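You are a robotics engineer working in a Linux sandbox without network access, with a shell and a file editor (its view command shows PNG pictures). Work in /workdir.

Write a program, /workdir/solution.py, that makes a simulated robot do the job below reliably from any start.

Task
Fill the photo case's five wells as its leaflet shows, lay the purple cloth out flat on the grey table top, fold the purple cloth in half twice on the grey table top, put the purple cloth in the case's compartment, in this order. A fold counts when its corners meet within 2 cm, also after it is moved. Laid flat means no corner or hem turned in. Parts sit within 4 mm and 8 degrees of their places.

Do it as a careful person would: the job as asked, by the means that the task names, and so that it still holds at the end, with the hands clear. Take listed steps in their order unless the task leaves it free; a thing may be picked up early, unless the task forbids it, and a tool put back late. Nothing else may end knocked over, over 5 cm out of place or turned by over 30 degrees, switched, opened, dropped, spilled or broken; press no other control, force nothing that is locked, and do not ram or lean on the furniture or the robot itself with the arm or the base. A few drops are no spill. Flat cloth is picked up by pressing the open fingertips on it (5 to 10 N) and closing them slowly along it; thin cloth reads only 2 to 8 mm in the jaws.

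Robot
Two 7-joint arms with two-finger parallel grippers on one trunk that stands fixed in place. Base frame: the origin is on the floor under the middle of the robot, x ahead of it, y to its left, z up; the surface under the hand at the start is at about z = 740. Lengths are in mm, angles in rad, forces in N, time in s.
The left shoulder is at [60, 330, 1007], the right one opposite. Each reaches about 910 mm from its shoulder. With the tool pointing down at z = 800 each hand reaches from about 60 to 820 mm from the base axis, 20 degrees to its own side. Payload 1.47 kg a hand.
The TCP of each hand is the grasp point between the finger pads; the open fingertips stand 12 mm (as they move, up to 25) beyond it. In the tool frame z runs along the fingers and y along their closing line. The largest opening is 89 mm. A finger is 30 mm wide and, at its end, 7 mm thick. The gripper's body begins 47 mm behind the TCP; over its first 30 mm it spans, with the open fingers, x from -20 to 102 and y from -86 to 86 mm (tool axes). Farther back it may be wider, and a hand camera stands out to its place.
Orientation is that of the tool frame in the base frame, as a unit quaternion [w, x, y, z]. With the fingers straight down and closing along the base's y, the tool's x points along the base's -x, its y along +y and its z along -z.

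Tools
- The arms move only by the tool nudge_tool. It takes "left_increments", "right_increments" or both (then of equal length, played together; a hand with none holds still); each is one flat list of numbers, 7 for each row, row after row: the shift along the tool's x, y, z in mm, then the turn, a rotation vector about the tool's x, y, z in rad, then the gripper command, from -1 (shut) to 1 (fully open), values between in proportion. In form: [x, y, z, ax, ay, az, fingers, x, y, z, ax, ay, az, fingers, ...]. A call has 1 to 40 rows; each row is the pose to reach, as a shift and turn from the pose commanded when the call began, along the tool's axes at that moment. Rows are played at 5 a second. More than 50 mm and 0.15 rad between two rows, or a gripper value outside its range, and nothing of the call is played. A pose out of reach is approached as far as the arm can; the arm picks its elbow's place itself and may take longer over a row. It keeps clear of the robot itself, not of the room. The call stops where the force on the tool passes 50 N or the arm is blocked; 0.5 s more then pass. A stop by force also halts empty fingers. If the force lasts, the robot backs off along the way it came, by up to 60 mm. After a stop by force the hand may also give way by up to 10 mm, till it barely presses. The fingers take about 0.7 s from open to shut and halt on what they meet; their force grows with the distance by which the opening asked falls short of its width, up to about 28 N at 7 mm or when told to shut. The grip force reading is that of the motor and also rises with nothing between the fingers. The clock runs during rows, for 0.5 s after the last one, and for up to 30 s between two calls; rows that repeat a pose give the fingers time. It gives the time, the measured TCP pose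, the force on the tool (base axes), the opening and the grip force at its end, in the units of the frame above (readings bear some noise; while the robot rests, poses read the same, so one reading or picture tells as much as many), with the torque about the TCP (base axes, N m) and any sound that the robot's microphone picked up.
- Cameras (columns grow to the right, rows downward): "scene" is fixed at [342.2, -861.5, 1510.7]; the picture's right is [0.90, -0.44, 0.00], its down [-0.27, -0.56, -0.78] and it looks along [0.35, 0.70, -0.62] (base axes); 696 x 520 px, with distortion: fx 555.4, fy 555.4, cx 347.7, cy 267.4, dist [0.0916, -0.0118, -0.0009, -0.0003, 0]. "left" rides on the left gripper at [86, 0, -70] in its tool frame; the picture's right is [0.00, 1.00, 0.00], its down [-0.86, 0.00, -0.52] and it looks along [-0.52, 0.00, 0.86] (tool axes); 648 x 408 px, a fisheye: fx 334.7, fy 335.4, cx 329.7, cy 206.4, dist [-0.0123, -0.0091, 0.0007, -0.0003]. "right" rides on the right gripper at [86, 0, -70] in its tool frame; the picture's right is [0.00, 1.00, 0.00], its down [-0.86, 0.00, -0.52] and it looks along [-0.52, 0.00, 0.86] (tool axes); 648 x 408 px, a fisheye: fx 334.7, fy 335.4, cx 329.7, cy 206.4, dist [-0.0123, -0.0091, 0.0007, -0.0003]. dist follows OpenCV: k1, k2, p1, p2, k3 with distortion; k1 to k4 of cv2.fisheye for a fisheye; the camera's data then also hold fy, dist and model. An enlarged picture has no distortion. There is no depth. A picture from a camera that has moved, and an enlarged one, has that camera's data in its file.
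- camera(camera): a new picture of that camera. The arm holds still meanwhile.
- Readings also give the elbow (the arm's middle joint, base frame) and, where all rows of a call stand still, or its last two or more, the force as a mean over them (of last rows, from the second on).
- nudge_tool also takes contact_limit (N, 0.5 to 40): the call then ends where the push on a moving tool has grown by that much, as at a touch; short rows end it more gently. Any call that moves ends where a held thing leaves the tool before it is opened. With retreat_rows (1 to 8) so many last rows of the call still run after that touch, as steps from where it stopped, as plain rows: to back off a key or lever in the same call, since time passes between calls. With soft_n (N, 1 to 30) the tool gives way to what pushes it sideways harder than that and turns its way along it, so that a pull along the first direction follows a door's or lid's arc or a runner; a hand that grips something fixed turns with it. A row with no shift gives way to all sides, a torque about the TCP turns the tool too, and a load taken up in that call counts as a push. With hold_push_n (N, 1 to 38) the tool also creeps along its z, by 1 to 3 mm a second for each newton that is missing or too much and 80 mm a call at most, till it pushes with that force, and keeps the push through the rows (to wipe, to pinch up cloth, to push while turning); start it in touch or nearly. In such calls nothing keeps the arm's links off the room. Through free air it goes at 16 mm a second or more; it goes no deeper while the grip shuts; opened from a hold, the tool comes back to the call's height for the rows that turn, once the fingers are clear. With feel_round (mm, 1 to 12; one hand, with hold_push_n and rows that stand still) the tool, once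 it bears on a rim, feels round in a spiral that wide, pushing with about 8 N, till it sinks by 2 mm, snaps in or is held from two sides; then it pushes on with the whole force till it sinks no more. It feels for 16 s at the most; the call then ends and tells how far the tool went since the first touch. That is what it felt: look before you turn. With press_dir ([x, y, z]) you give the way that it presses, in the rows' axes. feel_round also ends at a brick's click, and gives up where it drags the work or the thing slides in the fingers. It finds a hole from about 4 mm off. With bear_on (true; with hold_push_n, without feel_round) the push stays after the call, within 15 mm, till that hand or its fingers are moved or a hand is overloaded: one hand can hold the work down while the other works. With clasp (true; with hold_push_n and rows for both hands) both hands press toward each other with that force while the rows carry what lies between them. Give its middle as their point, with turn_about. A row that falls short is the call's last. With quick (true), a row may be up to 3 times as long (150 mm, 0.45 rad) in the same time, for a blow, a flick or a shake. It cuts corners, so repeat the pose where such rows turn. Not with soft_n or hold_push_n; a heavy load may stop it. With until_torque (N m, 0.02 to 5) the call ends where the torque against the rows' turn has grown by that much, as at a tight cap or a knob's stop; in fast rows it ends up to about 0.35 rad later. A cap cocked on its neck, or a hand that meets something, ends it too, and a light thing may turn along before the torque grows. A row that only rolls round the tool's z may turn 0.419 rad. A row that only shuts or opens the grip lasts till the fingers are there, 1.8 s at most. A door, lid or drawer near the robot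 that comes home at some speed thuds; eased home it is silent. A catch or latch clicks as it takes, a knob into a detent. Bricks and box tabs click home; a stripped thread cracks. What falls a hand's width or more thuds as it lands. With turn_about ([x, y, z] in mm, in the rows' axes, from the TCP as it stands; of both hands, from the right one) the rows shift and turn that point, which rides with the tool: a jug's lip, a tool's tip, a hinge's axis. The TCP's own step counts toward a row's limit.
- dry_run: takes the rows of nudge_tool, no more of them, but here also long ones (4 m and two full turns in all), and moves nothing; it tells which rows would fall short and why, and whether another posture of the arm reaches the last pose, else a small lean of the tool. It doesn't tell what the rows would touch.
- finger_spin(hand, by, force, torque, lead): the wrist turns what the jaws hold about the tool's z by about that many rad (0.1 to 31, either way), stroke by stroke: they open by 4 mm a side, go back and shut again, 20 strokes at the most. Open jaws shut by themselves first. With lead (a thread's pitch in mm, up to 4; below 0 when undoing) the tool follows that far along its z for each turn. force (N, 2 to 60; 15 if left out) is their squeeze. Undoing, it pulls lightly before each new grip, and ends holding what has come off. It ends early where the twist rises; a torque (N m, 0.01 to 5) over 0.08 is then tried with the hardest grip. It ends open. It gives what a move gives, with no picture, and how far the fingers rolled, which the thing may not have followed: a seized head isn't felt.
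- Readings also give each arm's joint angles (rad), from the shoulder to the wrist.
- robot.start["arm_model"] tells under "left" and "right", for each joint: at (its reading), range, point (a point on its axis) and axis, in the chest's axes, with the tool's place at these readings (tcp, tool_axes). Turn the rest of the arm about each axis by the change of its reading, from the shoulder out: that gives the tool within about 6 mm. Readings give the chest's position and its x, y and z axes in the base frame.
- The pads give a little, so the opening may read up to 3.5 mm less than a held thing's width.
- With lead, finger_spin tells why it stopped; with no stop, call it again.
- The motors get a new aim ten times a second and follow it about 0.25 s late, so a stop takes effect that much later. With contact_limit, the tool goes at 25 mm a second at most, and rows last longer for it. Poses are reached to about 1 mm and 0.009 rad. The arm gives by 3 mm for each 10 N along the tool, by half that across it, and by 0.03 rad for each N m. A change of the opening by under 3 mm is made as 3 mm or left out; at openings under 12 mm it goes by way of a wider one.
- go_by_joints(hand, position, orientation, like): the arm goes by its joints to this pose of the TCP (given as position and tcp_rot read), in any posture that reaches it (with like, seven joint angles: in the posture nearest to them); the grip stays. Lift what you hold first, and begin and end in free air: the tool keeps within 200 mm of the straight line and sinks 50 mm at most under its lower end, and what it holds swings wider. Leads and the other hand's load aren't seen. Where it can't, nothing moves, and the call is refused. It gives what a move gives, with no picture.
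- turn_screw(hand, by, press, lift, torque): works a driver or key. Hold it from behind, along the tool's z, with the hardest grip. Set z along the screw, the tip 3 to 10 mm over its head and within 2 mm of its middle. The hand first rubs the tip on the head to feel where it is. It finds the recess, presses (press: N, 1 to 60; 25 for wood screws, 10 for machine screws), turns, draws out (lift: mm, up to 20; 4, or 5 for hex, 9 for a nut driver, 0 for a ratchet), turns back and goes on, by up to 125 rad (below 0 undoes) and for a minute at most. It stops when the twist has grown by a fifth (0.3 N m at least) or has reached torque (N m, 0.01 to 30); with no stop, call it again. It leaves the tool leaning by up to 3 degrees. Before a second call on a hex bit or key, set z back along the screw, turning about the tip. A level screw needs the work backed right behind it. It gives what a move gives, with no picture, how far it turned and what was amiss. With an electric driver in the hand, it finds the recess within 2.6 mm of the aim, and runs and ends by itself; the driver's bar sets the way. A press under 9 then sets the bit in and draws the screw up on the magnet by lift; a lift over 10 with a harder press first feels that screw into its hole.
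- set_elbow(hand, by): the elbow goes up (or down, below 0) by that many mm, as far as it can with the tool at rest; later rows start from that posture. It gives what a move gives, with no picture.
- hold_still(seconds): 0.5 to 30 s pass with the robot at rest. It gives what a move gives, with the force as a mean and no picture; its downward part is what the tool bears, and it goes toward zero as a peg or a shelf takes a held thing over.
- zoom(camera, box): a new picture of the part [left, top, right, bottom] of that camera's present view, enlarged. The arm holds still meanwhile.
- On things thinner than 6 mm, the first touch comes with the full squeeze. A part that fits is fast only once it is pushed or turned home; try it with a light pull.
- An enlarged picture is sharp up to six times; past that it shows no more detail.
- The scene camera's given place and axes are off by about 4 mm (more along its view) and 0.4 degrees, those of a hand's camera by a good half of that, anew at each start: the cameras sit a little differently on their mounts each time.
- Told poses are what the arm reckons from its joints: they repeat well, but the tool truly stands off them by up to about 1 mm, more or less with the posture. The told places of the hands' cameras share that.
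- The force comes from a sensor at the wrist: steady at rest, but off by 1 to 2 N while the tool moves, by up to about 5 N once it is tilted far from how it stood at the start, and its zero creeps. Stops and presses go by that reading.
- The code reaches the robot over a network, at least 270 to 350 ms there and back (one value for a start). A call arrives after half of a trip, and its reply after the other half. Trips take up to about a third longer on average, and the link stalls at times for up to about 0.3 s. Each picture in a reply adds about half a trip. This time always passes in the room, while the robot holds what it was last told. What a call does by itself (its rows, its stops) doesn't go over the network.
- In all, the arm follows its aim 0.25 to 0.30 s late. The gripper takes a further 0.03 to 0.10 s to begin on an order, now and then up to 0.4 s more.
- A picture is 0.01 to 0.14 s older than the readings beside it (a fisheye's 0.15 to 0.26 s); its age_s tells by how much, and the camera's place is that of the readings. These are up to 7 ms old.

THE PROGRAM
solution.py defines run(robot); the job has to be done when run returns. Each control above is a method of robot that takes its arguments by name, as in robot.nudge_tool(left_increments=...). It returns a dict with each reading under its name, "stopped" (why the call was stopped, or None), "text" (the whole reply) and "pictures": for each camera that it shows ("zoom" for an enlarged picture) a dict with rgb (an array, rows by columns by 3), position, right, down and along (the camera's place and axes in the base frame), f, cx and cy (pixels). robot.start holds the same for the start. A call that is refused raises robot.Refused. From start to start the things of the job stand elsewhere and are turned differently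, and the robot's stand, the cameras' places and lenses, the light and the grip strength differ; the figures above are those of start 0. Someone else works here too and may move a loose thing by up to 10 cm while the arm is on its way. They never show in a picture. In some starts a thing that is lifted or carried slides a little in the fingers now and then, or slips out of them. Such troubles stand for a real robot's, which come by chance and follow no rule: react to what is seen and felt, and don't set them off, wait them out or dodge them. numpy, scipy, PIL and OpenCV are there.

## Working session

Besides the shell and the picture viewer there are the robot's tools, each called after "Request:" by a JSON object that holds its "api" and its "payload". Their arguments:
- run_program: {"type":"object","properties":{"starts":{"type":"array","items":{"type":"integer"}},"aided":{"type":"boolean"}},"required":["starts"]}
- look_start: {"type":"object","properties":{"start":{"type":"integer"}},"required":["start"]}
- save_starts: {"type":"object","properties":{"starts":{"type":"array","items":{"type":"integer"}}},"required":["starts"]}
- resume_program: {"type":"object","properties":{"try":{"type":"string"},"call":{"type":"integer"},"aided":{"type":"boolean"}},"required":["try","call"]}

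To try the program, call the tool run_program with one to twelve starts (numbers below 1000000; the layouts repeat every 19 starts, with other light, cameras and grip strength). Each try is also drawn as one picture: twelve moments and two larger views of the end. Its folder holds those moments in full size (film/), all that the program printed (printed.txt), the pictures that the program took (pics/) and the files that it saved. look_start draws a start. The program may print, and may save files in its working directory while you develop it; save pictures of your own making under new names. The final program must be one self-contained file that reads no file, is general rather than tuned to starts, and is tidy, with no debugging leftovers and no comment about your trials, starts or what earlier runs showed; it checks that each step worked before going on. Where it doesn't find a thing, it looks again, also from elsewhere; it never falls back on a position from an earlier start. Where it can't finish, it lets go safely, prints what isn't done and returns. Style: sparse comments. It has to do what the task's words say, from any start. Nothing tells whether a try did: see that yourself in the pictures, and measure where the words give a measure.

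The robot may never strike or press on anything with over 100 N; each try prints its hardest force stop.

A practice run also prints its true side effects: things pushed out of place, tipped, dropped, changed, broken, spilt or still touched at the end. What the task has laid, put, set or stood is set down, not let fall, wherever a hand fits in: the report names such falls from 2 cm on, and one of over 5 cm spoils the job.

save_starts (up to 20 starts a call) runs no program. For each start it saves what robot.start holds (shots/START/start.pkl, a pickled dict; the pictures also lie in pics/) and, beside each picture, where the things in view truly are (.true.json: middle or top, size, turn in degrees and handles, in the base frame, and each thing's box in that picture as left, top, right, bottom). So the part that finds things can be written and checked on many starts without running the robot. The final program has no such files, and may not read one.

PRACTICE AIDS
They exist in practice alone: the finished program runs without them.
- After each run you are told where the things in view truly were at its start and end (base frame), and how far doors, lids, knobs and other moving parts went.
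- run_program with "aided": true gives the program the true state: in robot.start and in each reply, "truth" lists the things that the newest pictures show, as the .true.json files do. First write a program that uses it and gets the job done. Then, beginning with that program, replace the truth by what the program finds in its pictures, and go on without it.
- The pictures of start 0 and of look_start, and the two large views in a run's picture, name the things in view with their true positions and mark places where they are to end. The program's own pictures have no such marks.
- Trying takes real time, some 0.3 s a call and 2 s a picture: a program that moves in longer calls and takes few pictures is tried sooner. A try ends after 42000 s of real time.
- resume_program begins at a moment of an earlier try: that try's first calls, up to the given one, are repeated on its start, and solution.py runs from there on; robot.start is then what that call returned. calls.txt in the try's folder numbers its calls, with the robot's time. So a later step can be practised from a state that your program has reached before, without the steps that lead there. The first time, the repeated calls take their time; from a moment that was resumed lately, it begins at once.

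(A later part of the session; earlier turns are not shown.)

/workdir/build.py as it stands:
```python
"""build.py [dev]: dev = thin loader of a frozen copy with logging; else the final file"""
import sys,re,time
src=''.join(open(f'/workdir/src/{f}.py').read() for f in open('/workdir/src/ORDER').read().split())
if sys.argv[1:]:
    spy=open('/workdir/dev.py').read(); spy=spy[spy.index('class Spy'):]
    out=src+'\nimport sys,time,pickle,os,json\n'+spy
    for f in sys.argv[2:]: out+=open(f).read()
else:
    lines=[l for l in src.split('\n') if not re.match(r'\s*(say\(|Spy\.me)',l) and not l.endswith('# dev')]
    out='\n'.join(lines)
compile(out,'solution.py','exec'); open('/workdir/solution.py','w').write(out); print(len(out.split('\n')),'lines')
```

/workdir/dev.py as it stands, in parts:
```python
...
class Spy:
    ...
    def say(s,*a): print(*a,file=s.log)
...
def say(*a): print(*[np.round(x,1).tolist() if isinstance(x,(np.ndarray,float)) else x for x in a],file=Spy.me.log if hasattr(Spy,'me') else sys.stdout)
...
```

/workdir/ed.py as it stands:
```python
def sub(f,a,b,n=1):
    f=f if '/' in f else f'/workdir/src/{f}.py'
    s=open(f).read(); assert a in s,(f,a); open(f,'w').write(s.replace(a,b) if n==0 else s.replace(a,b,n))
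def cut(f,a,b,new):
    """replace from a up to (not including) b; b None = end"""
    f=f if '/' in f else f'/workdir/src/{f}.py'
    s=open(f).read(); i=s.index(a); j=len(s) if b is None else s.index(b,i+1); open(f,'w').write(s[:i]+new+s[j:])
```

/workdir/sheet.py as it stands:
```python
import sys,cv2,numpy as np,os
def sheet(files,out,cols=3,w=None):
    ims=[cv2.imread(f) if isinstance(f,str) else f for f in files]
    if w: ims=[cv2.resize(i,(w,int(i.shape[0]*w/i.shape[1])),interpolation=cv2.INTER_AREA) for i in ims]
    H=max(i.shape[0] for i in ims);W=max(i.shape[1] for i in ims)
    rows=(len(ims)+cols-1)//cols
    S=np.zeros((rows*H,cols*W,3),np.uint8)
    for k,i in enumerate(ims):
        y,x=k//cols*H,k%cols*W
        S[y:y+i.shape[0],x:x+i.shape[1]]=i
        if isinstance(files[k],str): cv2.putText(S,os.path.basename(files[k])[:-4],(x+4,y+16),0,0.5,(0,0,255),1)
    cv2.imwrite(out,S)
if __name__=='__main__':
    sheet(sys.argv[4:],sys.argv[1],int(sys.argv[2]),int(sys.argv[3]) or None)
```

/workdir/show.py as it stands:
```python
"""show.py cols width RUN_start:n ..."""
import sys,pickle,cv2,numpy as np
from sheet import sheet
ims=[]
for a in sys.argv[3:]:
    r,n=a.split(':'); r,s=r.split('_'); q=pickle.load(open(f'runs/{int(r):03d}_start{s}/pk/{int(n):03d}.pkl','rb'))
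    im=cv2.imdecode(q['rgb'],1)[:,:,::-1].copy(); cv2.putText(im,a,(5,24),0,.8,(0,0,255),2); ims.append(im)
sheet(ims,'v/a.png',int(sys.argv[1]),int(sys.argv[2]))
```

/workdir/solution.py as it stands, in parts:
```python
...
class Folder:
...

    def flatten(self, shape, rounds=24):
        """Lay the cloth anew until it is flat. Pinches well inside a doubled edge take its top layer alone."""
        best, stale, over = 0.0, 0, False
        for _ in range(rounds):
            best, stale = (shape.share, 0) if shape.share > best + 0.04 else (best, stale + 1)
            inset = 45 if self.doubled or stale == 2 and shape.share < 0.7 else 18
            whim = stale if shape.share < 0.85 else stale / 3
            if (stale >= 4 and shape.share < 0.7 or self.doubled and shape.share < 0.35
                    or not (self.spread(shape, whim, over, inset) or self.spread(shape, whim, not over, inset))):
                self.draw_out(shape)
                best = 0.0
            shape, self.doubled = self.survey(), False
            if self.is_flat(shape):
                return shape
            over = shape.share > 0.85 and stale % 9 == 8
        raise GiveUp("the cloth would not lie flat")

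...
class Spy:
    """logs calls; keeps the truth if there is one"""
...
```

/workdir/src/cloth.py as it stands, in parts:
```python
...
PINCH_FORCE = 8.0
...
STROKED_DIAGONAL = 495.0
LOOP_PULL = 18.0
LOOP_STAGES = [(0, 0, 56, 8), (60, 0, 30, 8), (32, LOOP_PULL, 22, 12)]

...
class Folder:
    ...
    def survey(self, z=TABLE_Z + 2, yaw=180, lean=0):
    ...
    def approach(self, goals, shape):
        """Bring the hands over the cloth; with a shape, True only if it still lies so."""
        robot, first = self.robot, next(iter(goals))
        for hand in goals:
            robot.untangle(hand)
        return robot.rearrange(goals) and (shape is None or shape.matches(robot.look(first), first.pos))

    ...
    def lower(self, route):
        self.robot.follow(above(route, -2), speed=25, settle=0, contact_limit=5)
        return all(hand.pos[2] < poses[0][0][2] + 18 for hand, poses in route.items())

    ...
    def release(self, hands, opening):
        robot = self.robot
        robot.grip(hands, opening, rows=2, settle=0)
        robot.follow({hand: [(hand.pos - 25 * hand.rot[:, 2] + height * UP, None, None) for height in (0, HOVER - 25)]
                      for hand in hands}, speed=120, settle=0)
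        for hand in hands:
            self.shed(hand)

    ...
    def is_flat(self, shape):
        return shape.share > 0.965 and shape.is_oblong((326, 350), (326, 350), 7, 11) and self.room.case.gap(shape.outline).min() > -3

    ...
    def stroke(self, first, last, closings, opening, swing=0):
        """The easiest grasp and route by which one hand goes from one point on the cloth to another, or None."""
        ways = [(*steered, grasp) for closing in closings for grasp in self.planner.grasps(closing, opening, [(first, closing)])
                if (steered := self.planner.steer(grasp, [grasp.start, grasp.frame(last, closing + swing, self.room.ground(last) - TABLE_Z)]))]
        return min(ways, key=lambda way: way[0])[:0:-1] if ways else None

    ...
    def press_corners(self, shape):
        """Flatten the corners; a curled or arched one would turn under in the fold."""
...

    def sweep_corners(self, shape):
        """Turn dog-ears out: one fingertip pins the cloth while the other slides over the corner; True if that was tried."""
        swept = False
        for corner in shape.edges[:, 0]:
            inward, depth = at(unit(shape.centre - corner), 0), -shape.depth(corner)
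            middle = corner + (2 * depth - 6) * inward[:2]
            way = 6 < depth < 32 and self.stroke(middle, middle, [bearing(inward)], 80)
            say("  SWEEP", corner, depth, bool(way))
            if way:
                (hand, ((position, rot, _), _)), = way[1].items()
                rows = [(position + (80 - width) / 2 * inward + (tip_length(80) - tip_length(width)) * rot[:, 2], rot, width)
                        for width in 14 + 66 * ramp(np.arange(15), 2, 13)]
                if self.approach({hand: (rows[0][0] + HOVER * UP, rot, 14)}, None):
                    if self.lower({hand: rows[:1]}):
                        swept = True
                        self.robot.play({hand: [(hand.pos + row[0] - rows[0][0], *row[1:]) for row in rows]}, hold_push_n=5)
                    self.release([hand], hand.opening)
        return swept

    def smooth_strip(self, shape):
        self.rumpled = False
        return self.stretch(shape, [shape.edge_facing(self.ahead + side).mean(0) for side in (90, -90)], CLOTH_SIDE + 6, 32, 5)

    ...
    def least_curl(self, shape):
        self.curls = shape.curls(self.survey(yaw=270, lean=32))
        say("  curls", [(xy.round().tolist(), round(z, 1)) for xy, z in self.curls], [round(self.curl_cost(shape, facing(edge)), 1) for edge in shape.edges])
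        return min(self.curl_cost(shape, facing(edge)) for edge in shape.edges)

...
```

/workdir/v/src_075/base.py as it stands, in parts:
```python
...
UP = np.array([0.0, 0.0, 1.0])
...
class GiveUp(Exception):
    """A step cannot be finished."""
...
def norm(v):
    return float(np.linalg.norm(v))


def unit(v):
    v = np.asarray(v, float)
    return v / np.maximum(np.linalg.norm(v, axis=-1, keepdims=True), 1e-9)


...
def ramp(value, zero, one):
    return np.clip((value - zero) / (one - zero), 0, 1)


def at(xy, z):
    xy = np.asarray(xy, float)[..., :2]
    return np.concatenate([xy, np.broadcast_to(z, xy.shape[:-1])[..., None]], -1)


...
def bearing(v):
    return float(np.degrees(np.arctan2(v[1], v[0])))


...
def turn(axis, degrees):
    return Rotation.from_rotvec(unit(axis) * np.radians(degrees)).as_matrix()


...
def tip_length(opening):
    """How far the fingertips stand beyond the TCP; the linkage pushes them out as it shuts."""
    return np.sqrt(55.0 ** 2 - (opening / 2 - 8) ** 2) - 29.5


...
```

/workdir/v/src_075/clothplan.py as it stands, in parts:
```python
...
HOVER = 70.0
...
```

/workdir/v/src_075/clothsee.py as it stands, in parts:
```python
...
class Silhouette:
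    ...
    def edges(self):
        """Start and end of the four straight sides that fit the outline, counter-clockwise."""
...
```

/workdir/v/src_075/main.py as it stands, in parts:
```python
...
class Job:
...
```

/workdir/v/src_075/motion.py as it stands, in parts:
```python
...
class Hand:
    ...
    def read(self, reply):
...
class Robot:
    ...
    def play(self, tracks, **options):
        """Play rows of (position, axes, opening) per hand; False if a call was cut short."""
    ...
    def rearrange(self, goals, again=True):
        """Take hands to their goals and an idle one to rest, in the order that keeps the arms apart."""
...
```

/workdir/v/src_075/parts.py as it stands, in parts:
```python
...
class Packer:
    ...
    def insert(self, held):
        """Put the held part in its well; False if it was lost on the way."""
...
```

```bash
cd /workdir && cut -c1-230 runs/077_start247/log.txt | grep -v "^\[.*camera" | head -70; python3 show.py 3 420 $(grep -E "^\[[0-9]+\] zoom" runs/077_start247/log.txt | sed 's/^\[\([0-9]*\)\].*/77_247:\1/')
```

```text
[1] {left: 7, right: 7} real=1.5/2 t=699.9 L[370.6,430.6,1032.3] F[-0.6,0.1,0.9] w88.8 q[0.7,-0.8,-0.7,2.3,-0.5,1.5,0.4] R[370.3,-429.6,1031.8] F[-0.6,0.3,-0.1] w50.0 q[-0.7,-0.6,0.3,2.3,0.2,1.3,0.1]
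[2] {left: 17, right: 17} real=2.6/4 t=704.2 L[480.8,278.3,1234.5] F[-0.4,-0.1,1.1] w88.8 q[1.7,-0.6,-1.2,1.4,-0.3,1.8,-1.1] R[479.5,-277.3,1229.6] F[-0.2,0.4,0.2] w88.8 q[-0.2,-0.1,0.1,1.4,0.5,1.8,-1.6]
  room [699.5, -12.0] [559.6, -133.8] 5.8 [523.0, 238.4]
[5] {left: 13, right: 13} real=2.5/9 t=709.7 L[476.1,238.2,1139.4] F[-0.5,0.1,1.3] w88.8 q[1.0,-0.6,-0.5,2.2,-0.5,1.1,0.6] R[369.9,-430.1,1032.8] F[-0.6,0.2,0.0] w88.8 q[-0.4,-0.5,0.1,2.3,0.0,1.3,-1.8]
survey [519.5, 245.7] 100.8 [([733.0, 126.0], 0.0), ([640.0, 447.0], 0.3), ([318.0, 360.0], 0.6), ([400.0, 55.0], 1.3)] [338, 345, 343, 340]
   true [[733, 124, 741], [413, 57, 751], [312, 361, 741], [634, 445, 748]] 0.98 752.0 d [327, 320, 333, 336, 483, 447]
  oblong [337.6, 339.9, 343.3, 345.3] 4.1969 4.0 -14.984499
FLAT False
  SWEEP [309.5, 365.9] 4.2 False
  SWEEP [396.1, 39.7] 14.984499 True
[8] set_elbow {hand: left, by: 14.483918151874263} real=1.1/13 t=712.7 L[476.6,238.0,1139.2] F[-0.6,0.2,1.4] w88.8 q[0.7,-0.5,-0.3,2.2,-0.4,1.1,0.5]
[9] {left: 9, right: 9} real=1.7/14 t=715.6 L[424.4,88.8,835.7] F[-0.5,0.3,1.2] w14.1 q[0.9,0.1,-0.3,2.3,0.0,0.7,0.0] R[369.9,-430.3,1032.1] F[-0.4,0.2,-0.3] w88.8 q[-0.3,-0.5,0.0,2.3,0.0,1.3,-2.1]
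[10] {left: 15, contact_limit: 5} real=3.9/18 t=719.7 L[425.6,88.0,766.5] F[-0.4,0.1,1.9] w14.1 q[0.9,0.3,-0.3,2.4,0.2,0.5,-0.1] !! ["stopped in row 15 (left hand): the force on the tool changed by as much as was asked; the comman
[11] {left: 15, hold_push_n: 5} real=9.0/27 t=723.6 L[408.9,59.4,756.6] F[-0.1,1.1,3.8] w80.8 q[0.9,0.3,-0.3,2.4,0.2,0.5,-0.0]
[12] {left: 2} real=1.9/29 t=724.9 L[408.9,59.3,756.6] F[0.0,1.1,3.9] w80.8 q[0.9,0.3,-0.3,2.4,0.2,0.5,-0.0]
[13] {left: 4} real=2.0/31 t=726.6 L[408.0,60.0,826.1] F[-0.6,0.3,0.7] w80.4 q[1.0,0.1,-0.3,2.3,0.1,0.7,0.1]
  SWEEP [730.8, 124.6] -1.0 False
  SWEEP [637.5, 455.0] 7.5906997 False
[15] {left: 9, right: 9} real=1.7/34 t=730.1 L[476.8,245.5,1139.6] F[-0.6,0.2,1.2] w88.8 q[0.7,-0.5,-0.3,2.2,-0.4,1.1,0.5] R[370.2,-430.1,1031.8] F[-0.5,0.2,0.1] w88.8 q[-0.3,-0.5,-0.0,2.3,-0.0,1.3,-2.4]
survey [491.9, 203.9] 100.4 [([396.0, -5.0], 1.1), ([706.0, 86.0], 0.0), ([608.0, 408.0], 0.1), ([283.0, 314.0], 0.4), ([353.0, 55.0], 4), ([397.0, 34.0], 4)] [340, 339, 342, 348]
   true [[706, 83, 741], [387, 8, 750], [278, 311, 741], [602, 405, 750]] 0.99 750.0 d [328, 322, 337, 338, 485, 451]
  oblong [339.2, 340.4, 341.7, 348.3] 16.778297 4.9968996 -29.0
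FLAT False
  SWEEP [272.0, 315.3] 5.3938 False
  SWEEP [378.7, -8.0] 16.590698 True
[18] {left: 9, right: 9} real=1.9/38 t=734.5 L[407.5,44.7,834.2] F[-0.6,0.2,1.2] w14.1 q[0.9,0.1,-0.3,2.3,0.1,0.7,0.2] R[369.8,-429.8,1032.1] F[-0.5,0.2,0.0] w88.8 q[-0.3,-0.5,-0.0,2.3,-0.0,1.3,-2.4]
[19] {left: 15, contact_limit: 5} real=3.9/42 t=738.7 L[407.9,45.1,766.3] F[-0.5,0.2,1.9] w14.1 q[1.0,0.3,-0.3,2.3,0.2,0.5,0.1] !! ["stopped in row 15 (left hand): the force on the tool changed by as much as was asked; the command
[20] {left: 15, hold_push_n: 5} real=7.5/49 t=742.6 L[392.2,16.1,756.7] F[-0.4,1.2,4.8] w80.4 q[1.0,0.4,-0.2,2.3,0.2,0.5,0.1]
[21] {left: 2} real=2.4/52 t=743.8 L[392.2,16.1,756.7] F[-0.3,1.5,4.6] w80.4 q[1.0,0.4,-0.2,2.3,0.2,0.5,0.1]
[22] {left: 4} real=2.3/54 t=745.5 L[391.4,16.6,825.6] F[-0.5,0.2,0.7] w79.6 q[1.0,0.2,-0.3,2.3,0.1,0.7,0.2]
  SWEEP [704.6, 85.9] -1.0 False
  SWEEP [606.3, 413.2] 6.3968997 True
[24] {left: 20, right: 20} real=2.8/58 t=751.1 L[571.0,344.8,834.9] F[-0.7,0.2,1.2] w19.5 q[0.7,0.4,-0.8,2.0,0.4,0.8,2.0] R[370.1,-429.6,1031.9] F[-0.4,0.2,-0.3] w88.8 q[-0.3,-0.5,-0.0,2.3,-0.0,1.3,-2.4]
[25] {left: 4, right: 4} real=0.9/59 t=752.8 L[587.5,378.5,835.4] F[-0.4,0.1,1.2] w14.1 q[0.7,0.5,-0.8,2.0,0.5,0.9,2.2] R[369.4,-430.3,1031.8] F[-0.4,0.3,-0.2] w88.8 q[-0.3,-0.5,-0.0,2.3,-0.0,1.3,-2.4]
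[26] {left: 15, contact_limit: 5} real=3.4/62 t=757.0 L[586.8,377.7,766.3] F[-0.5,0.3,2.0] w14.1 q[0.6,0.6,-0.7,2.0,0.6,0.7,2.1] !! ["stopped in row 15 (left hand): the force on the tool changed by as much as was asked; the comman
[27] {left: 15, hold_push_n: 5} real=5.8/68 t=760.9 L[603.5,406.9,756.1] F[-1.1,-0.1,4.5] w80.4 q[0.5,0.7,-0.7,1.9,0.6,0.8,2.1]
[28] {left: 2} real=1.8/70 t=762.2 L[603.5,406.9,756.1] F[-0.9,-0.2,4.5] w80.4 q[0.5,0.7,-0.7,1.9,0.6,0.8,2.1]
[29] {left: 4} real=2.0/72 t=763.9 L[601.9,407.1,824.6] F[-0.9,0.3,1.0] w80.0 q[0.5,0.6,-0.8,1.9,0.5,0.9,2.2]
[31] {left: 20, right: 20} real=2.7/75 t=769.6 L[447.2,202.4,1139.4] F[-0.5,0.4,1.2] w88.8 q[1.1,-0.6,-0.4,2.2,-0.6,1.2,0.8] R[369.8,-429.9,1031.9] F[-0.3,0.5,-0.2] w88.8 q[-0.3,-0.5,-0.0,2.3,-0.0,1.3,-2.4]
survey [472.9, 164.0] 99.9 [([373.0, -45.0], 2.8), ([686.0, 49.0], 0.0), ([585.0, 372.0], 0.0), ([286.0, 288.0], 0.9), ([334.0, 12.0], 4), ([371.0, -19.0], 4)] [345, 350, 341, 331]
   true [[686, 47, 741], [365, -31, 749], [272, 274, 709], [582, 369, 748]] 0.99 749.0 d [330, 321, 327, 338, 473, 455]
  oblong [330.7, 341.2, 345.2, 349.6] 12.7876 8.5907 -28.0
FLAT False
[34] {left: 13, right: 13} real=2.2/80 t=774.7 L[485.8,336.2,1102.8] F[-0.7,0.3,1.2] w88.8 q[0.8,-0.2,-0.7,1.8,-0.1,1.5,1.6] R[370.6,-430.1,1031.8] F[-0.4,0.2,-0.2] w88.8 q[-0.3,-0.5,-0.0,2.3,-0.0,1.3,-2.4]
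survey [470.2, 159.0] 101.2 [([684.0, 47.0], 0.0), ([583.0, 370.0], 0.1), ([288.0, 286.0], 1.1), ([351.0, -40.0], 2.0)] [348, 354, 341, 328]
   true [[686, 47, 741], [365, -31, 749], [272, 274, 709], [582, 369, 748]] 0.99 749.0 d [330, 321, 327, 338, 473, 455]
  curls [([267.0, 284.0], np.float64(-9.2)), ([349.0, -51.0], np.float64(-12.9)), ([684.0, 49.0], np.float64(-0.7)), ([584.0, 376.0], np.float64(4.9))] [np.float64(0.0), np.float64(0.0), np.float64(0.0), np.float64(0.0)]
[37] {left: 16, right: 16} real=2.8/85 t=781.1 L[349.1,-51.1,837.0] F[-0.8,0.1,1.1] w9.2 q[1.3,0.2,-0.4,2.2,0.1,0.8,0.3] R[369.2,-430.2,1032.1] F[-0.3,0.2,0.1] w88.8 q[-0.3,-0.5,-0.0,2.3,-0.0,1.3,-2.4]
[38] {left: 16, contact_limit: 5} real=4.1/89 t=785.4 L[358.3,-35.7,766.9] F[-0.4,0.1,2.2] w9.2 q[1.3,0.4,-0.4,2.2,0.2,0.6,0.2] !! ["stopped in row 16 (left hand): the force on the tool changed by as much as was asked; the command
  IRON [348.8, -51.1] 1.8 [-0.4, 0.1, 2.2]
[39] {left: 2} real=3.0/92 t=786.7 L[358.1,-35.6,766.9] F[-0.3,0.2,2.0] w9.2 q[1.3,0.4,-0.4,2.2,0.2,0.6,0.2]
[40] {left: 4} real=2.5/95 t=788.4 L[357.5,-34.9,836.5] F[-0.6,0.0,1.2] w9.2 q[1.3,0.2,-0.4,2.2,0.1,0.7,0.3]
[42] {left: 12, right: 12} real=2.1/98 t=792.7 L[682.4,49.8,836.4] F[-0.4,0.0,1.1] w9.2 q[0.5,0.9,-0.2,1.1,0.1,1.2,-1.7] R[369.7,-429.9,1032.1] F[-0.3,0.3,0.1] w88.8 q[-0.3,-0.5,-0.0,2.3,-0.0,1.3,-2.4]
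[43] {left: 16, contact_limit: 5} real=4.0/102 t=797.0 L[668.3,57.5,766.5] F[-0.8,0.2,1.8] w9.2 q[0.5,0.9,-0.2,1.3,0.2,1.0,-1.7] !! ["stopped in row 16 (left hand): the force on the tool changed by as much as was asked; the comman
  IRON [683.6, 49.4] 1.4 [-0.8, 0.2, 1.8]
[44] {left: 2} real=2.2/104 t=798.3 L[668.3,57.5,766.6] F[-0.8,0.4,1.6] w9.2 q[0.5,0.9,-0.2,1.3,0.2,1.0,-1.7]
[45] {left: 4} real=2.0/106 t=800.2 L[668.2,57.3,836.9] F[-0.3,0.5,1.5] w9.2 q[0.5,0.8,-0.2,1.2,0.1,1.1,-1.7]
[47] {left: 20, right: 20} real=3.0/110 t=806.3 L[617.1,250.2,836.4] F[-0.7,0.7,0.9] w9.2 q[0.8,0.6,-0.8,1.8,0.5,1.0,0.6] R[369.7,-429.9,1032.0] F[-0.4,0.2,-0.2] w88.8 q[-0.3,-0.5,-0.0,2.3,-0.0,1.3,-2.4]
[48] {left: 15, right: 15} real=2.1/113 t=810.1 L[584.1,373.4,835.0] F[-0.6,0.2,1.2] w9.2 q[0.9,0.7,-1.2,1.9,0.8,1.0,2.0] R[370.4,-430.5,1031.9] F[-0.6,-0.1,-0.2] w88.8 q[-0.3,-0.5,-0.0,2.3,-0.0,1.3,-2.4]
[49] {left: 15, contact_limit: 5} real=3.9/117 t=814.3 L[576.7,360.7,766.1] F[-0.6,0.3,2.3] w9.2 q[0.9,0.8,-1.0,2.0,0.9,0.9,2.0] !! ["stopped in row 15 (left hand): the force on the tool changed by as much as was asked; the comman
  IRON [584.3, 375.8] 1.0 [-0.6, 0.3, 2.3]
[50] {left: 2} real=2.2/119 t=815.6 L[576.7,360.6,766.2] F[-0.7,0.5,2.1] w9.2 q[0.9,0.8,-1.0,2.0,0.9,0.9,2.0]
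[51] {left: 4} real=2.3/121 t=817.2 L[575.9,360.8,836.0] F[-0.5,0.3,0.8] w9.2 q[1.0,0.7,-1.2,2.0,0.8,1.0,2.1]
[53] {left: 20, right: 20} real=2.9/125 t=822.9 L[434.5,169.8,1140.1] F[-0.7,0.1,0.9] w88.8 q[2.6,0.8,-2.5,2.2,0.4,1.2,0.0] R[369.8,-429.7,1031.9] F[-0.3,0.2,-0.3] w88.8 q[-0.3,-0.5,-0.0,2.3,-0.0,1.3,-2.4]
survey [471.6, 163.2] 100.8 [([685.0, 49.0], 0.0), ([584.0, 376.0], 0.0), ([287.0, 289.0], 1.4), ([371.0, -44.0], 1.5)] [344, 352, 342, 329]
   true [[685, 46, 741], [366, -30, 747], [272, 274, 709], [582, 373, 747]] 0.99 747.0 d [328, 320, 328, 343, 473, 457]
  oblong [328.9, 341.9, 344.5, 352.1] 11.0 8.196899 -19.378298
FLAT False
[56] {left: 13, right: 13} real=2.2/129 t=828.2 L[484.3,337.6,1102.6] F[-0.6,0.3,0.8] w88.8 q[2.0,0.3,-2.3,1.8,0.3,1.5,1.3] R[370.3,-430.2,1032.1] F[-0.2,0.3,-0.1] w88.8 q[-0.3,-0.5,-0.0,2.3,-0.0,1.3,-2.4]
survey [470.1, 160.2] 101.0 [([683.0, 47.0], 0.0), ([582.0, 374.0], 0.0), ([287.0, 287.0], 1.0), ([369.0, -48.0], 1.5)] [347, 353, 342, 327]
```

View /workdir/v/a.png

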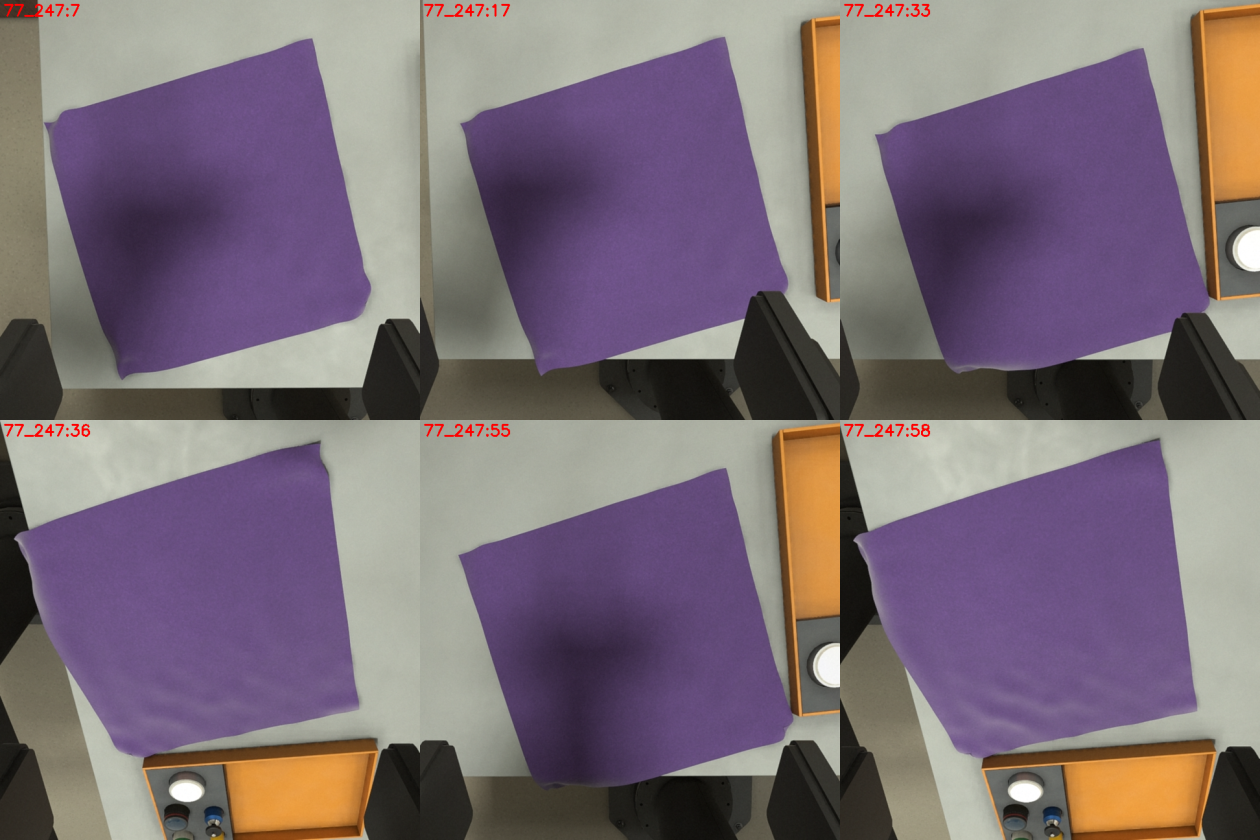

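```bash
cd /workdir && cat > v/p91.py <<'EOF'
import sys; sys.path.insert(0,'/workdir')
from ed import *
cut('cloth','    def sweep_corners(','    def smooth_strip(','''    def sweep(self, hand, position, rot, inward):
        """Pin the cloth with the inner fingertip and open the jaws, so that the outer one skims it; the pose is that at the end."""
        def pin(width):
            return [0, np.sign(rot[:, 1] @ inward) * (width / 2 + 4), tip_length(width)]

        widths = 18 + (SWEEP_OPENING - 18) * ramp(np.arange(15), 2, 13)
        leant = [turn(np.cross(UP, inward), np.degrees(SKIM / (width + 7))) @ rot for width in widths]
        rows = [(position + rot @ pin(SWEEP_OPENING) - axes @ pin(width), axes, width) for axes, width in zip(leant, widths)]
        if self.approach({hand: (rows[0][0] + HOVER * UP, *rows[0][1:])}, None):
            if self.lower({hand: rows}):
                self.robot.play({hand: [(hand.pos + row[0] - rows[0][0], *row[1:]) for row in rows]}, hold_push_n=PINCH_FORCE)
            self.release([hand], hand.opening)

    def open_dog_ears(self, shape):
        """Sweep outward over the blunt corners; True if any was in reach."""
        swept = False
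        for corner in shape.edges[:, 0]:
            inward, depth = unit(shape.centre - corner), -shape.depth(corner)
            middle = corner + (2 * depth - 8) * inward
            way = 8 < depth < 32 and self.stroke(middle, middle, [bearing(inward)], SWEEP_OPENING)
            say("  SWEEP", corner, depth, bool(way))
            if way:
                (hand, ((position, rot, _), _)), = way[1].items()
                self.sweep(hand, position, rot, at(inward, 0))
                swept = True
        return swept

''')
sub('cloth','LOOP_PULL = 18.0\n','SWEEP_OPENING = 80.0\nSKIM = 2.5\nLOOP_PULL = 18.0\n')
EOF
python3 v/p91.py && cat > v/e76.py <<'EOF'
def _work(self):
    robot,room,f=self.robot,self.room,self.folder
    robot.rearrange({}); room.survey()
    shape=f.survey(); say('FLAT',f.is_flat(shape))
    for k in range(2):
        if not f.open_dog_ears(shape): break
        f.survey(); shape=f.survey(); say('FLAT',f.is_flat(shape))
    f.least_curl(shape); f.press_corners(shape); shape=f.survey(); say('FLAT',f.is_flat(shape)); f.least_curl(shape)
    raise GiveUp('experiment over')
Job.work=_work
EOF
python3 build.py dev v/e76.py
```

```text
2532 lines
```

Request:
{"api": "resume_program", "payload": {"try": "075_start247", "call": 268, "aided": true}}

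```text
start 247: the program ran to its end; ended at 777 s after 39 calls; force stops 0; side effects: none; picture: runs/078_start247/film.png
truly, at the start (base frame, mm): orange photo case middle [561.0, -133.0, 753.0], turned -84.0 degrees; puck light middle [625.0, -392.0, 765.0], turned -102.0 degrees; macro lens middle [380.0, -341.0, 768.0], turned -102.0 degrees; ball head middle [435.0, -373.0, 777.0], turned 132.0 degrees; putty pot middle [562.0, -387.0, 767.0], turned -48.0 degrees; lens spray middle [497.0, -365.0, 780.0], turned -102.0 degrees; purple cloth middle [423.0, 136.0, 759.0], its own corners [[456.0, 253.0, 741.0], [487.0, 131.0, 741.0], [344.0, 104.0, 741.0], [334.0, 107.0, 741.0]], 25% lying open; grey table top top [699.0, -10.0, 740.0], turned 90.0 degrees; case's compartment top [617.0, -127.0, 745.0], turned -84.0 degrees; narrow plywood board middle [510.0, -368.0, 744.0], turned -102.0 degrees; cross coupler middle [645.0, -535.0, 753.0], turned -45.0 degrees
truly, at the end (base frame, mm): orange photo case middle [561.0, -133.0, 753.0], turned -84.0 degrees; puck light middle [447.0, -76.0, 768.0], turned -44.0 degrees; macro lens middle [428.0, -146.0, 771.0], turned -72.0 degrees; ball head middle [486.0, -148.0, 780.0], turned 162.0 degrees; putty pot middle [435.0, -217.0, 770.0], turned -18.0 degrees; lens spray middle [492.0, -209.0, 783.0], turned -87.0 degrees; purple cloth middle [514.0, 237.0, 741.0], its own corners [[728.0, 116.0, 741.0], [398.0, 29.0, 748.0], [304.0, 353.0, 741.0], [629.0, 441.0, 750.0]], 100% lying open; grey table top top [699.0, -10.0, 740.0], turned 90.0 degrees; case's compartment top [617.0, -127.0, 745.0], turned -84.0 degrees; narrow plywood board middle [510.0, -368.0, 744.0], turned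 -102.0 degrees; cross coupler middle [645.0, -535.0, 753.0], turned -45.0 degrees; teal gear motor middle [645.0, -636.0, 758.0], turned -90.0 degrees
Stopped: experiment over. Not done: fill the wells, lay the cloth flat, fold the cloth, fold the cloth again, put the cloth in the compartment.
```

```bash
cd /workdir && R=$(ls runs | tail -1) && echo $R && cut -c1-200 runs/$R/log.txt | grep -E "^survey|true|SWEEP|FLAT|curls|hold_push|oblong|Trace|Error"; N=$((10#${R:0:3})); python3 show.py 3 420 $(grep -E "^\[[0-9]+\] zoom" runs/$R/log.txt | sed "s/^\[\([0-9]*\)\].*/${N}_247:\1/")
```

```text
078_start247
survey [519.5, 245.7] 100.8 [([733.0, 126.0], 0.0), ([641.0, 446.0], 0.3), ([318.0, 360.0], 0.7), ([400.0, 55.0], 1.3)] [337, 345, 343, 340]
   true [[733, 124, 741], [413, 57, 751], [312, 361, 741], [634, 445, 748]] 0.98 752.0 d [327, 320, 333, 336, 483, 447]
  oblong [337.5, 340.1, 343.4, 345.2] 4.1969 4.0 -15.181398
FLAT False
  SWEEP [309.3, 365.8] 4.2 False
  SWEEP [396.2, 39.8] 15.181398 True
[10] {right: 15, hold_push_n: 8.0} real=6.9/24 t=723.1 R[408.7,61.2,754.1] F[0.0,1.7,6.6] w81.7 q[0.3,0.6,0.6,2.0,-0.5,0.7,-1.4]
  SWEEP [730.8, 124.6] -1.0 False
  SWEEP [637.5, 455.0] 8.5907 False
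survey [514.1, 238.1] 102.2 [([728.0, 119.0], 0.0), ([636.0, 443.0], 0.2), ([310.0, 355.0], 0.4), ([396.0, 26.0], 0.3)] [341, 345, 343, 344]
   true [[728, 117, 741], [397, 28, 748], [304, 353, 741], [629, 441, 750]] 1.0 750.0 d [343, 338, 337, 339, 485, 474]
survey [514.2, 238.1] 102.3 [([729.0, 119.0], 0.0), ([636.0, 443.0], 0.2), ([310.0, 355.0], 0.4), ([394.0, 26.0], 0.0)] [341, 345, 343, 344]
   true [[728, 117, 741], [397, 28, 748], [304, 353, 741], [629, 441, 750]] 1.0 750.0 d [343, 338, 337, 339, 485, 474]
  oblong [340.8, 343.3, 344.1, 345.4] 3.0 3.0 -5.7938
FLAT True
  SWEEP [302.2, 358.0] 4.2 False
  SWEEP [392.8, 29.5] 2.0 False
  SWEEP [726.5, 118.7] -1.0 False
  SWEEP [633.9, 449.3] 5.7938 False
survey [512.4, 234.8] 102.5 [([726.0, 117.0], 0.0), ([634.0, 441.0], 0.2), ([308.0, 351.0], 0.4), ([392.0, 19.0], 0.1)] [342, 346, 343, 343]
   true [[728, 117, 741], [397, 28, 748], [304, 353, 741], [629, 441, 750]] 1.0 750.0 d [343, 338, 337, 339, 485, 474]
  curls [([302.0, 358.0], np.float64(4.1)), ([393.0, 29.0], np.float64(4.6)), ([727.0, 119.0], np.float64(-1.0)), ([634.0, 449.0], np.float64(5.7))] [np.float64(0.0), np.float64(0.0), np.float64(0.0),
survey [514.3, 238.0] 102.2 [([729.0, 118.0], 0.0), ([636.0, 443.0], 0.2), ([310.0, 355.0], 0.4), ([394.0, 26.0], 0.0)] [341, 345, 343, 344]
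   true [[728, 116, 741], [398, 29, 748], [304, 353, 741], [629, 441, 750]] 1.0 750.0 d [341, 337, 337, 340, 486, 472]
  oblong [340.7, 343.4, 344.1, 344.6] 3.5969 3.1969 -5.6
FLAT True
survey [512.3, 234.6] 102.6 [([393.0, 19.0], 0.0), ([726.0, 116.0], 0.0), ([633.0, 441.0], 0.2), ([308.0, 351.0], 0.4)] [343, 345, 344, 344]
   true [[728, 116, 741], [398, 29, 748], [304, 353, 741], [629, 441, 750]] 1.0 750.0 d [341, 337, 337, 340, 486, 472]
  curls [([302.0, 358.0], np.float64(3.1)), ([393.0, 30.0], np.float64(4.4)), ([726.0, 118.0], np.float64(-0.4)), ([634.0, 449.0], np.float64(6.5))] [np.float64(0.0), np.float64(0.0), np.float64(0.0),
```

```bash
cd /workdir && cat > v/ears.py <<'EOF'
import glob,re,ast
import numpy as np
for f in sorted(glob.glob('runs/0[6-7]*_start*/log.txt')):
    if not 66<=int(f[5:8])<=72: continue
    L=open(f).read().split('\n'); seq=[]; ph=''
    for i,l in enumerate(L):
        if l.startswith('PHASE'):
            ph=l
            if l.strip()=='PHASE fold the cloth': seq.append('F')
        if l.startswith('  neat'): w=l.split(); seq.append('>'+w[1][0]+w[2])
        if l.startswith('survey') and i+2<len(L) and L[i+1].startswith('   true') and ('flat' in ph or 'again' == ph.split()[-1] and 'fold' not in ph):
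            share=float(l.split('] ')[1].split()[0]); t=L[i+1]; C=np.array(ast.literal_eval(t[8:t.index(']]')+2]),float)
            if share<92: seq.append('.'); continue
            r=np.linalg.norm(C[:,:2]-np.array(ast.literal_eval(l[7:l.index(']')+1])),axis=1)
            s=''.join(f"{'T' if z>746 else 'U'}{k}:{240-d:.0f}" for k,(d,z) in enumerate(zip(r,C[:,2])) if d<222)
            s='['+s+']'
            if not seq or seq[-1]!=s: seq.append(s)
    if any(':' in s for s in seq): print(f[5:-8],' '.join(seq))
EOF
python3 v/ears.py
```

```text
066_start180 . >s0 . >s165 . >s165 . >s0 [U3:40] >s270 [] >s0 [] >s165 [] >s0 [] >s165 [] >s0 [] >s270 [] F
066_start184 . >s345 . >s105 . >s105 [U1:52] >s105 [U1:53] >s0 [] F
066_start186 . >s345 . >s165 . >s345 . >s165 [U3:52] >s345 [] F
066_start187 . >s0 . >s180 . >s180 [U3:32] >s180 [U3:29] >s0 [U1:30] >s0 [U1:29] >s0 [] F
069_start215 . >s0 . >s90 . >s90 [U1:26] >s0 [] >s180 [] F
069_start217 . >s0 . >s90 . >s90 [U1:33] >s0 [] >s0 [] F
069_start218 . >s0 . >s165 . >s0 [T1:54] >s0 [] F
069_start219 . >s180 . >s0 . >s180 [T1:56] >s0 [] F
069_start220 . >s0 . >s105 [U1:59] >s0 [] F
069_start221 . >s0 . >s180 [U3:22] >s0 [] F
069_start223 . >s0 . >s105 . >s105 [] >s300 [] F . >s165 [T1:29] >s0 [] >s165 [T1:27] >s0 [T1:19] >s105 [T1:18] >s300 [] F
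072_start380 . >s0 . >s0 . >s90 [U1:34] >s180 [] >s0 [] F
072_start381 . >s0 . >s180 [T1:19] [T1:18] [] F
072_start382 . >s0 . >s90 . >s90 [U1:58] >s0 [] F
072_start389 . >s0 . >s180 [U1:34] >s0 [] >s180 [] F . >s90 . >s270 [T1:23] >s270 . >s165 [] >s270 [] [T1:20] >s0 [T1:28T3:35] >s270 . >s270 [] >s0 [T1:19] >s180 [] >s270 [] >s0 [] F
072_start390 . >s180 . >s0 . >s0 [U1:62] >s0 [] F
072_start396 . >s0 . >s180 . >s0 [U3:27] >s180 [U1:31U3:19] >s0 [U1:25] >s0 [U1:43] >s180 [] F
072_start397 . >s0 . >s180 [U1:77] >s105 [U1:52] >s0 [] F
072_start398 . >s0 . >s90 . >s0 [U1:20U3:27] >s0 [] F
```

```bash
cd /workdir && cat > v/p92.py <<'EOF'
import sys; sys.path.insert(0,'/workdir')
from ed import *
sub('cloth','''            shape, self.doubled = self.survey(), False
            if self.is_flat(shape):
''','''            shape, self.doubled = self.survey(), False
            if stale >= 2 and shape.share > 0.93 and not self.is_flat(shape) and self.open_dog_ears(shape):
                shape = self.survey()
            if self.is_flat(shape):
''')
sub('cloth','rounds=24','rounds=32')
EOF
python3 v/p92.py && cat > v/e79.py <<'EOF'
Spy.cap=40*60
def _work(self):
    robot,room,f=self.robot,self.room,self.folder
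    room.survey(); say('PHASE lay the cloth flat')
    f.flatten(f.survey())
    raise GiveUp('experiment over')
Job.work=_work
EOF
python3 build.py dev v/e79.py && sed -i 's/if stale >= 2 and shape.share > 0.93/if shape.share > 0.93/' solution.py && grep -n "shape.share > 0.93" solution.py; sed -n '/def make_room/,/^$/p' src/parts.py
```

```text
2531 lines
2083:            if shape.share > 0.93 and not self.is_flat(shape) and self.open_dog_ears(shape):
    def make_room(self):
        """Slide the case aside a little if the cloth would not fit between it and the table's left edge."""
        robot, hand, room, case = self.robot, self.hand, self.room, self.room.case
```

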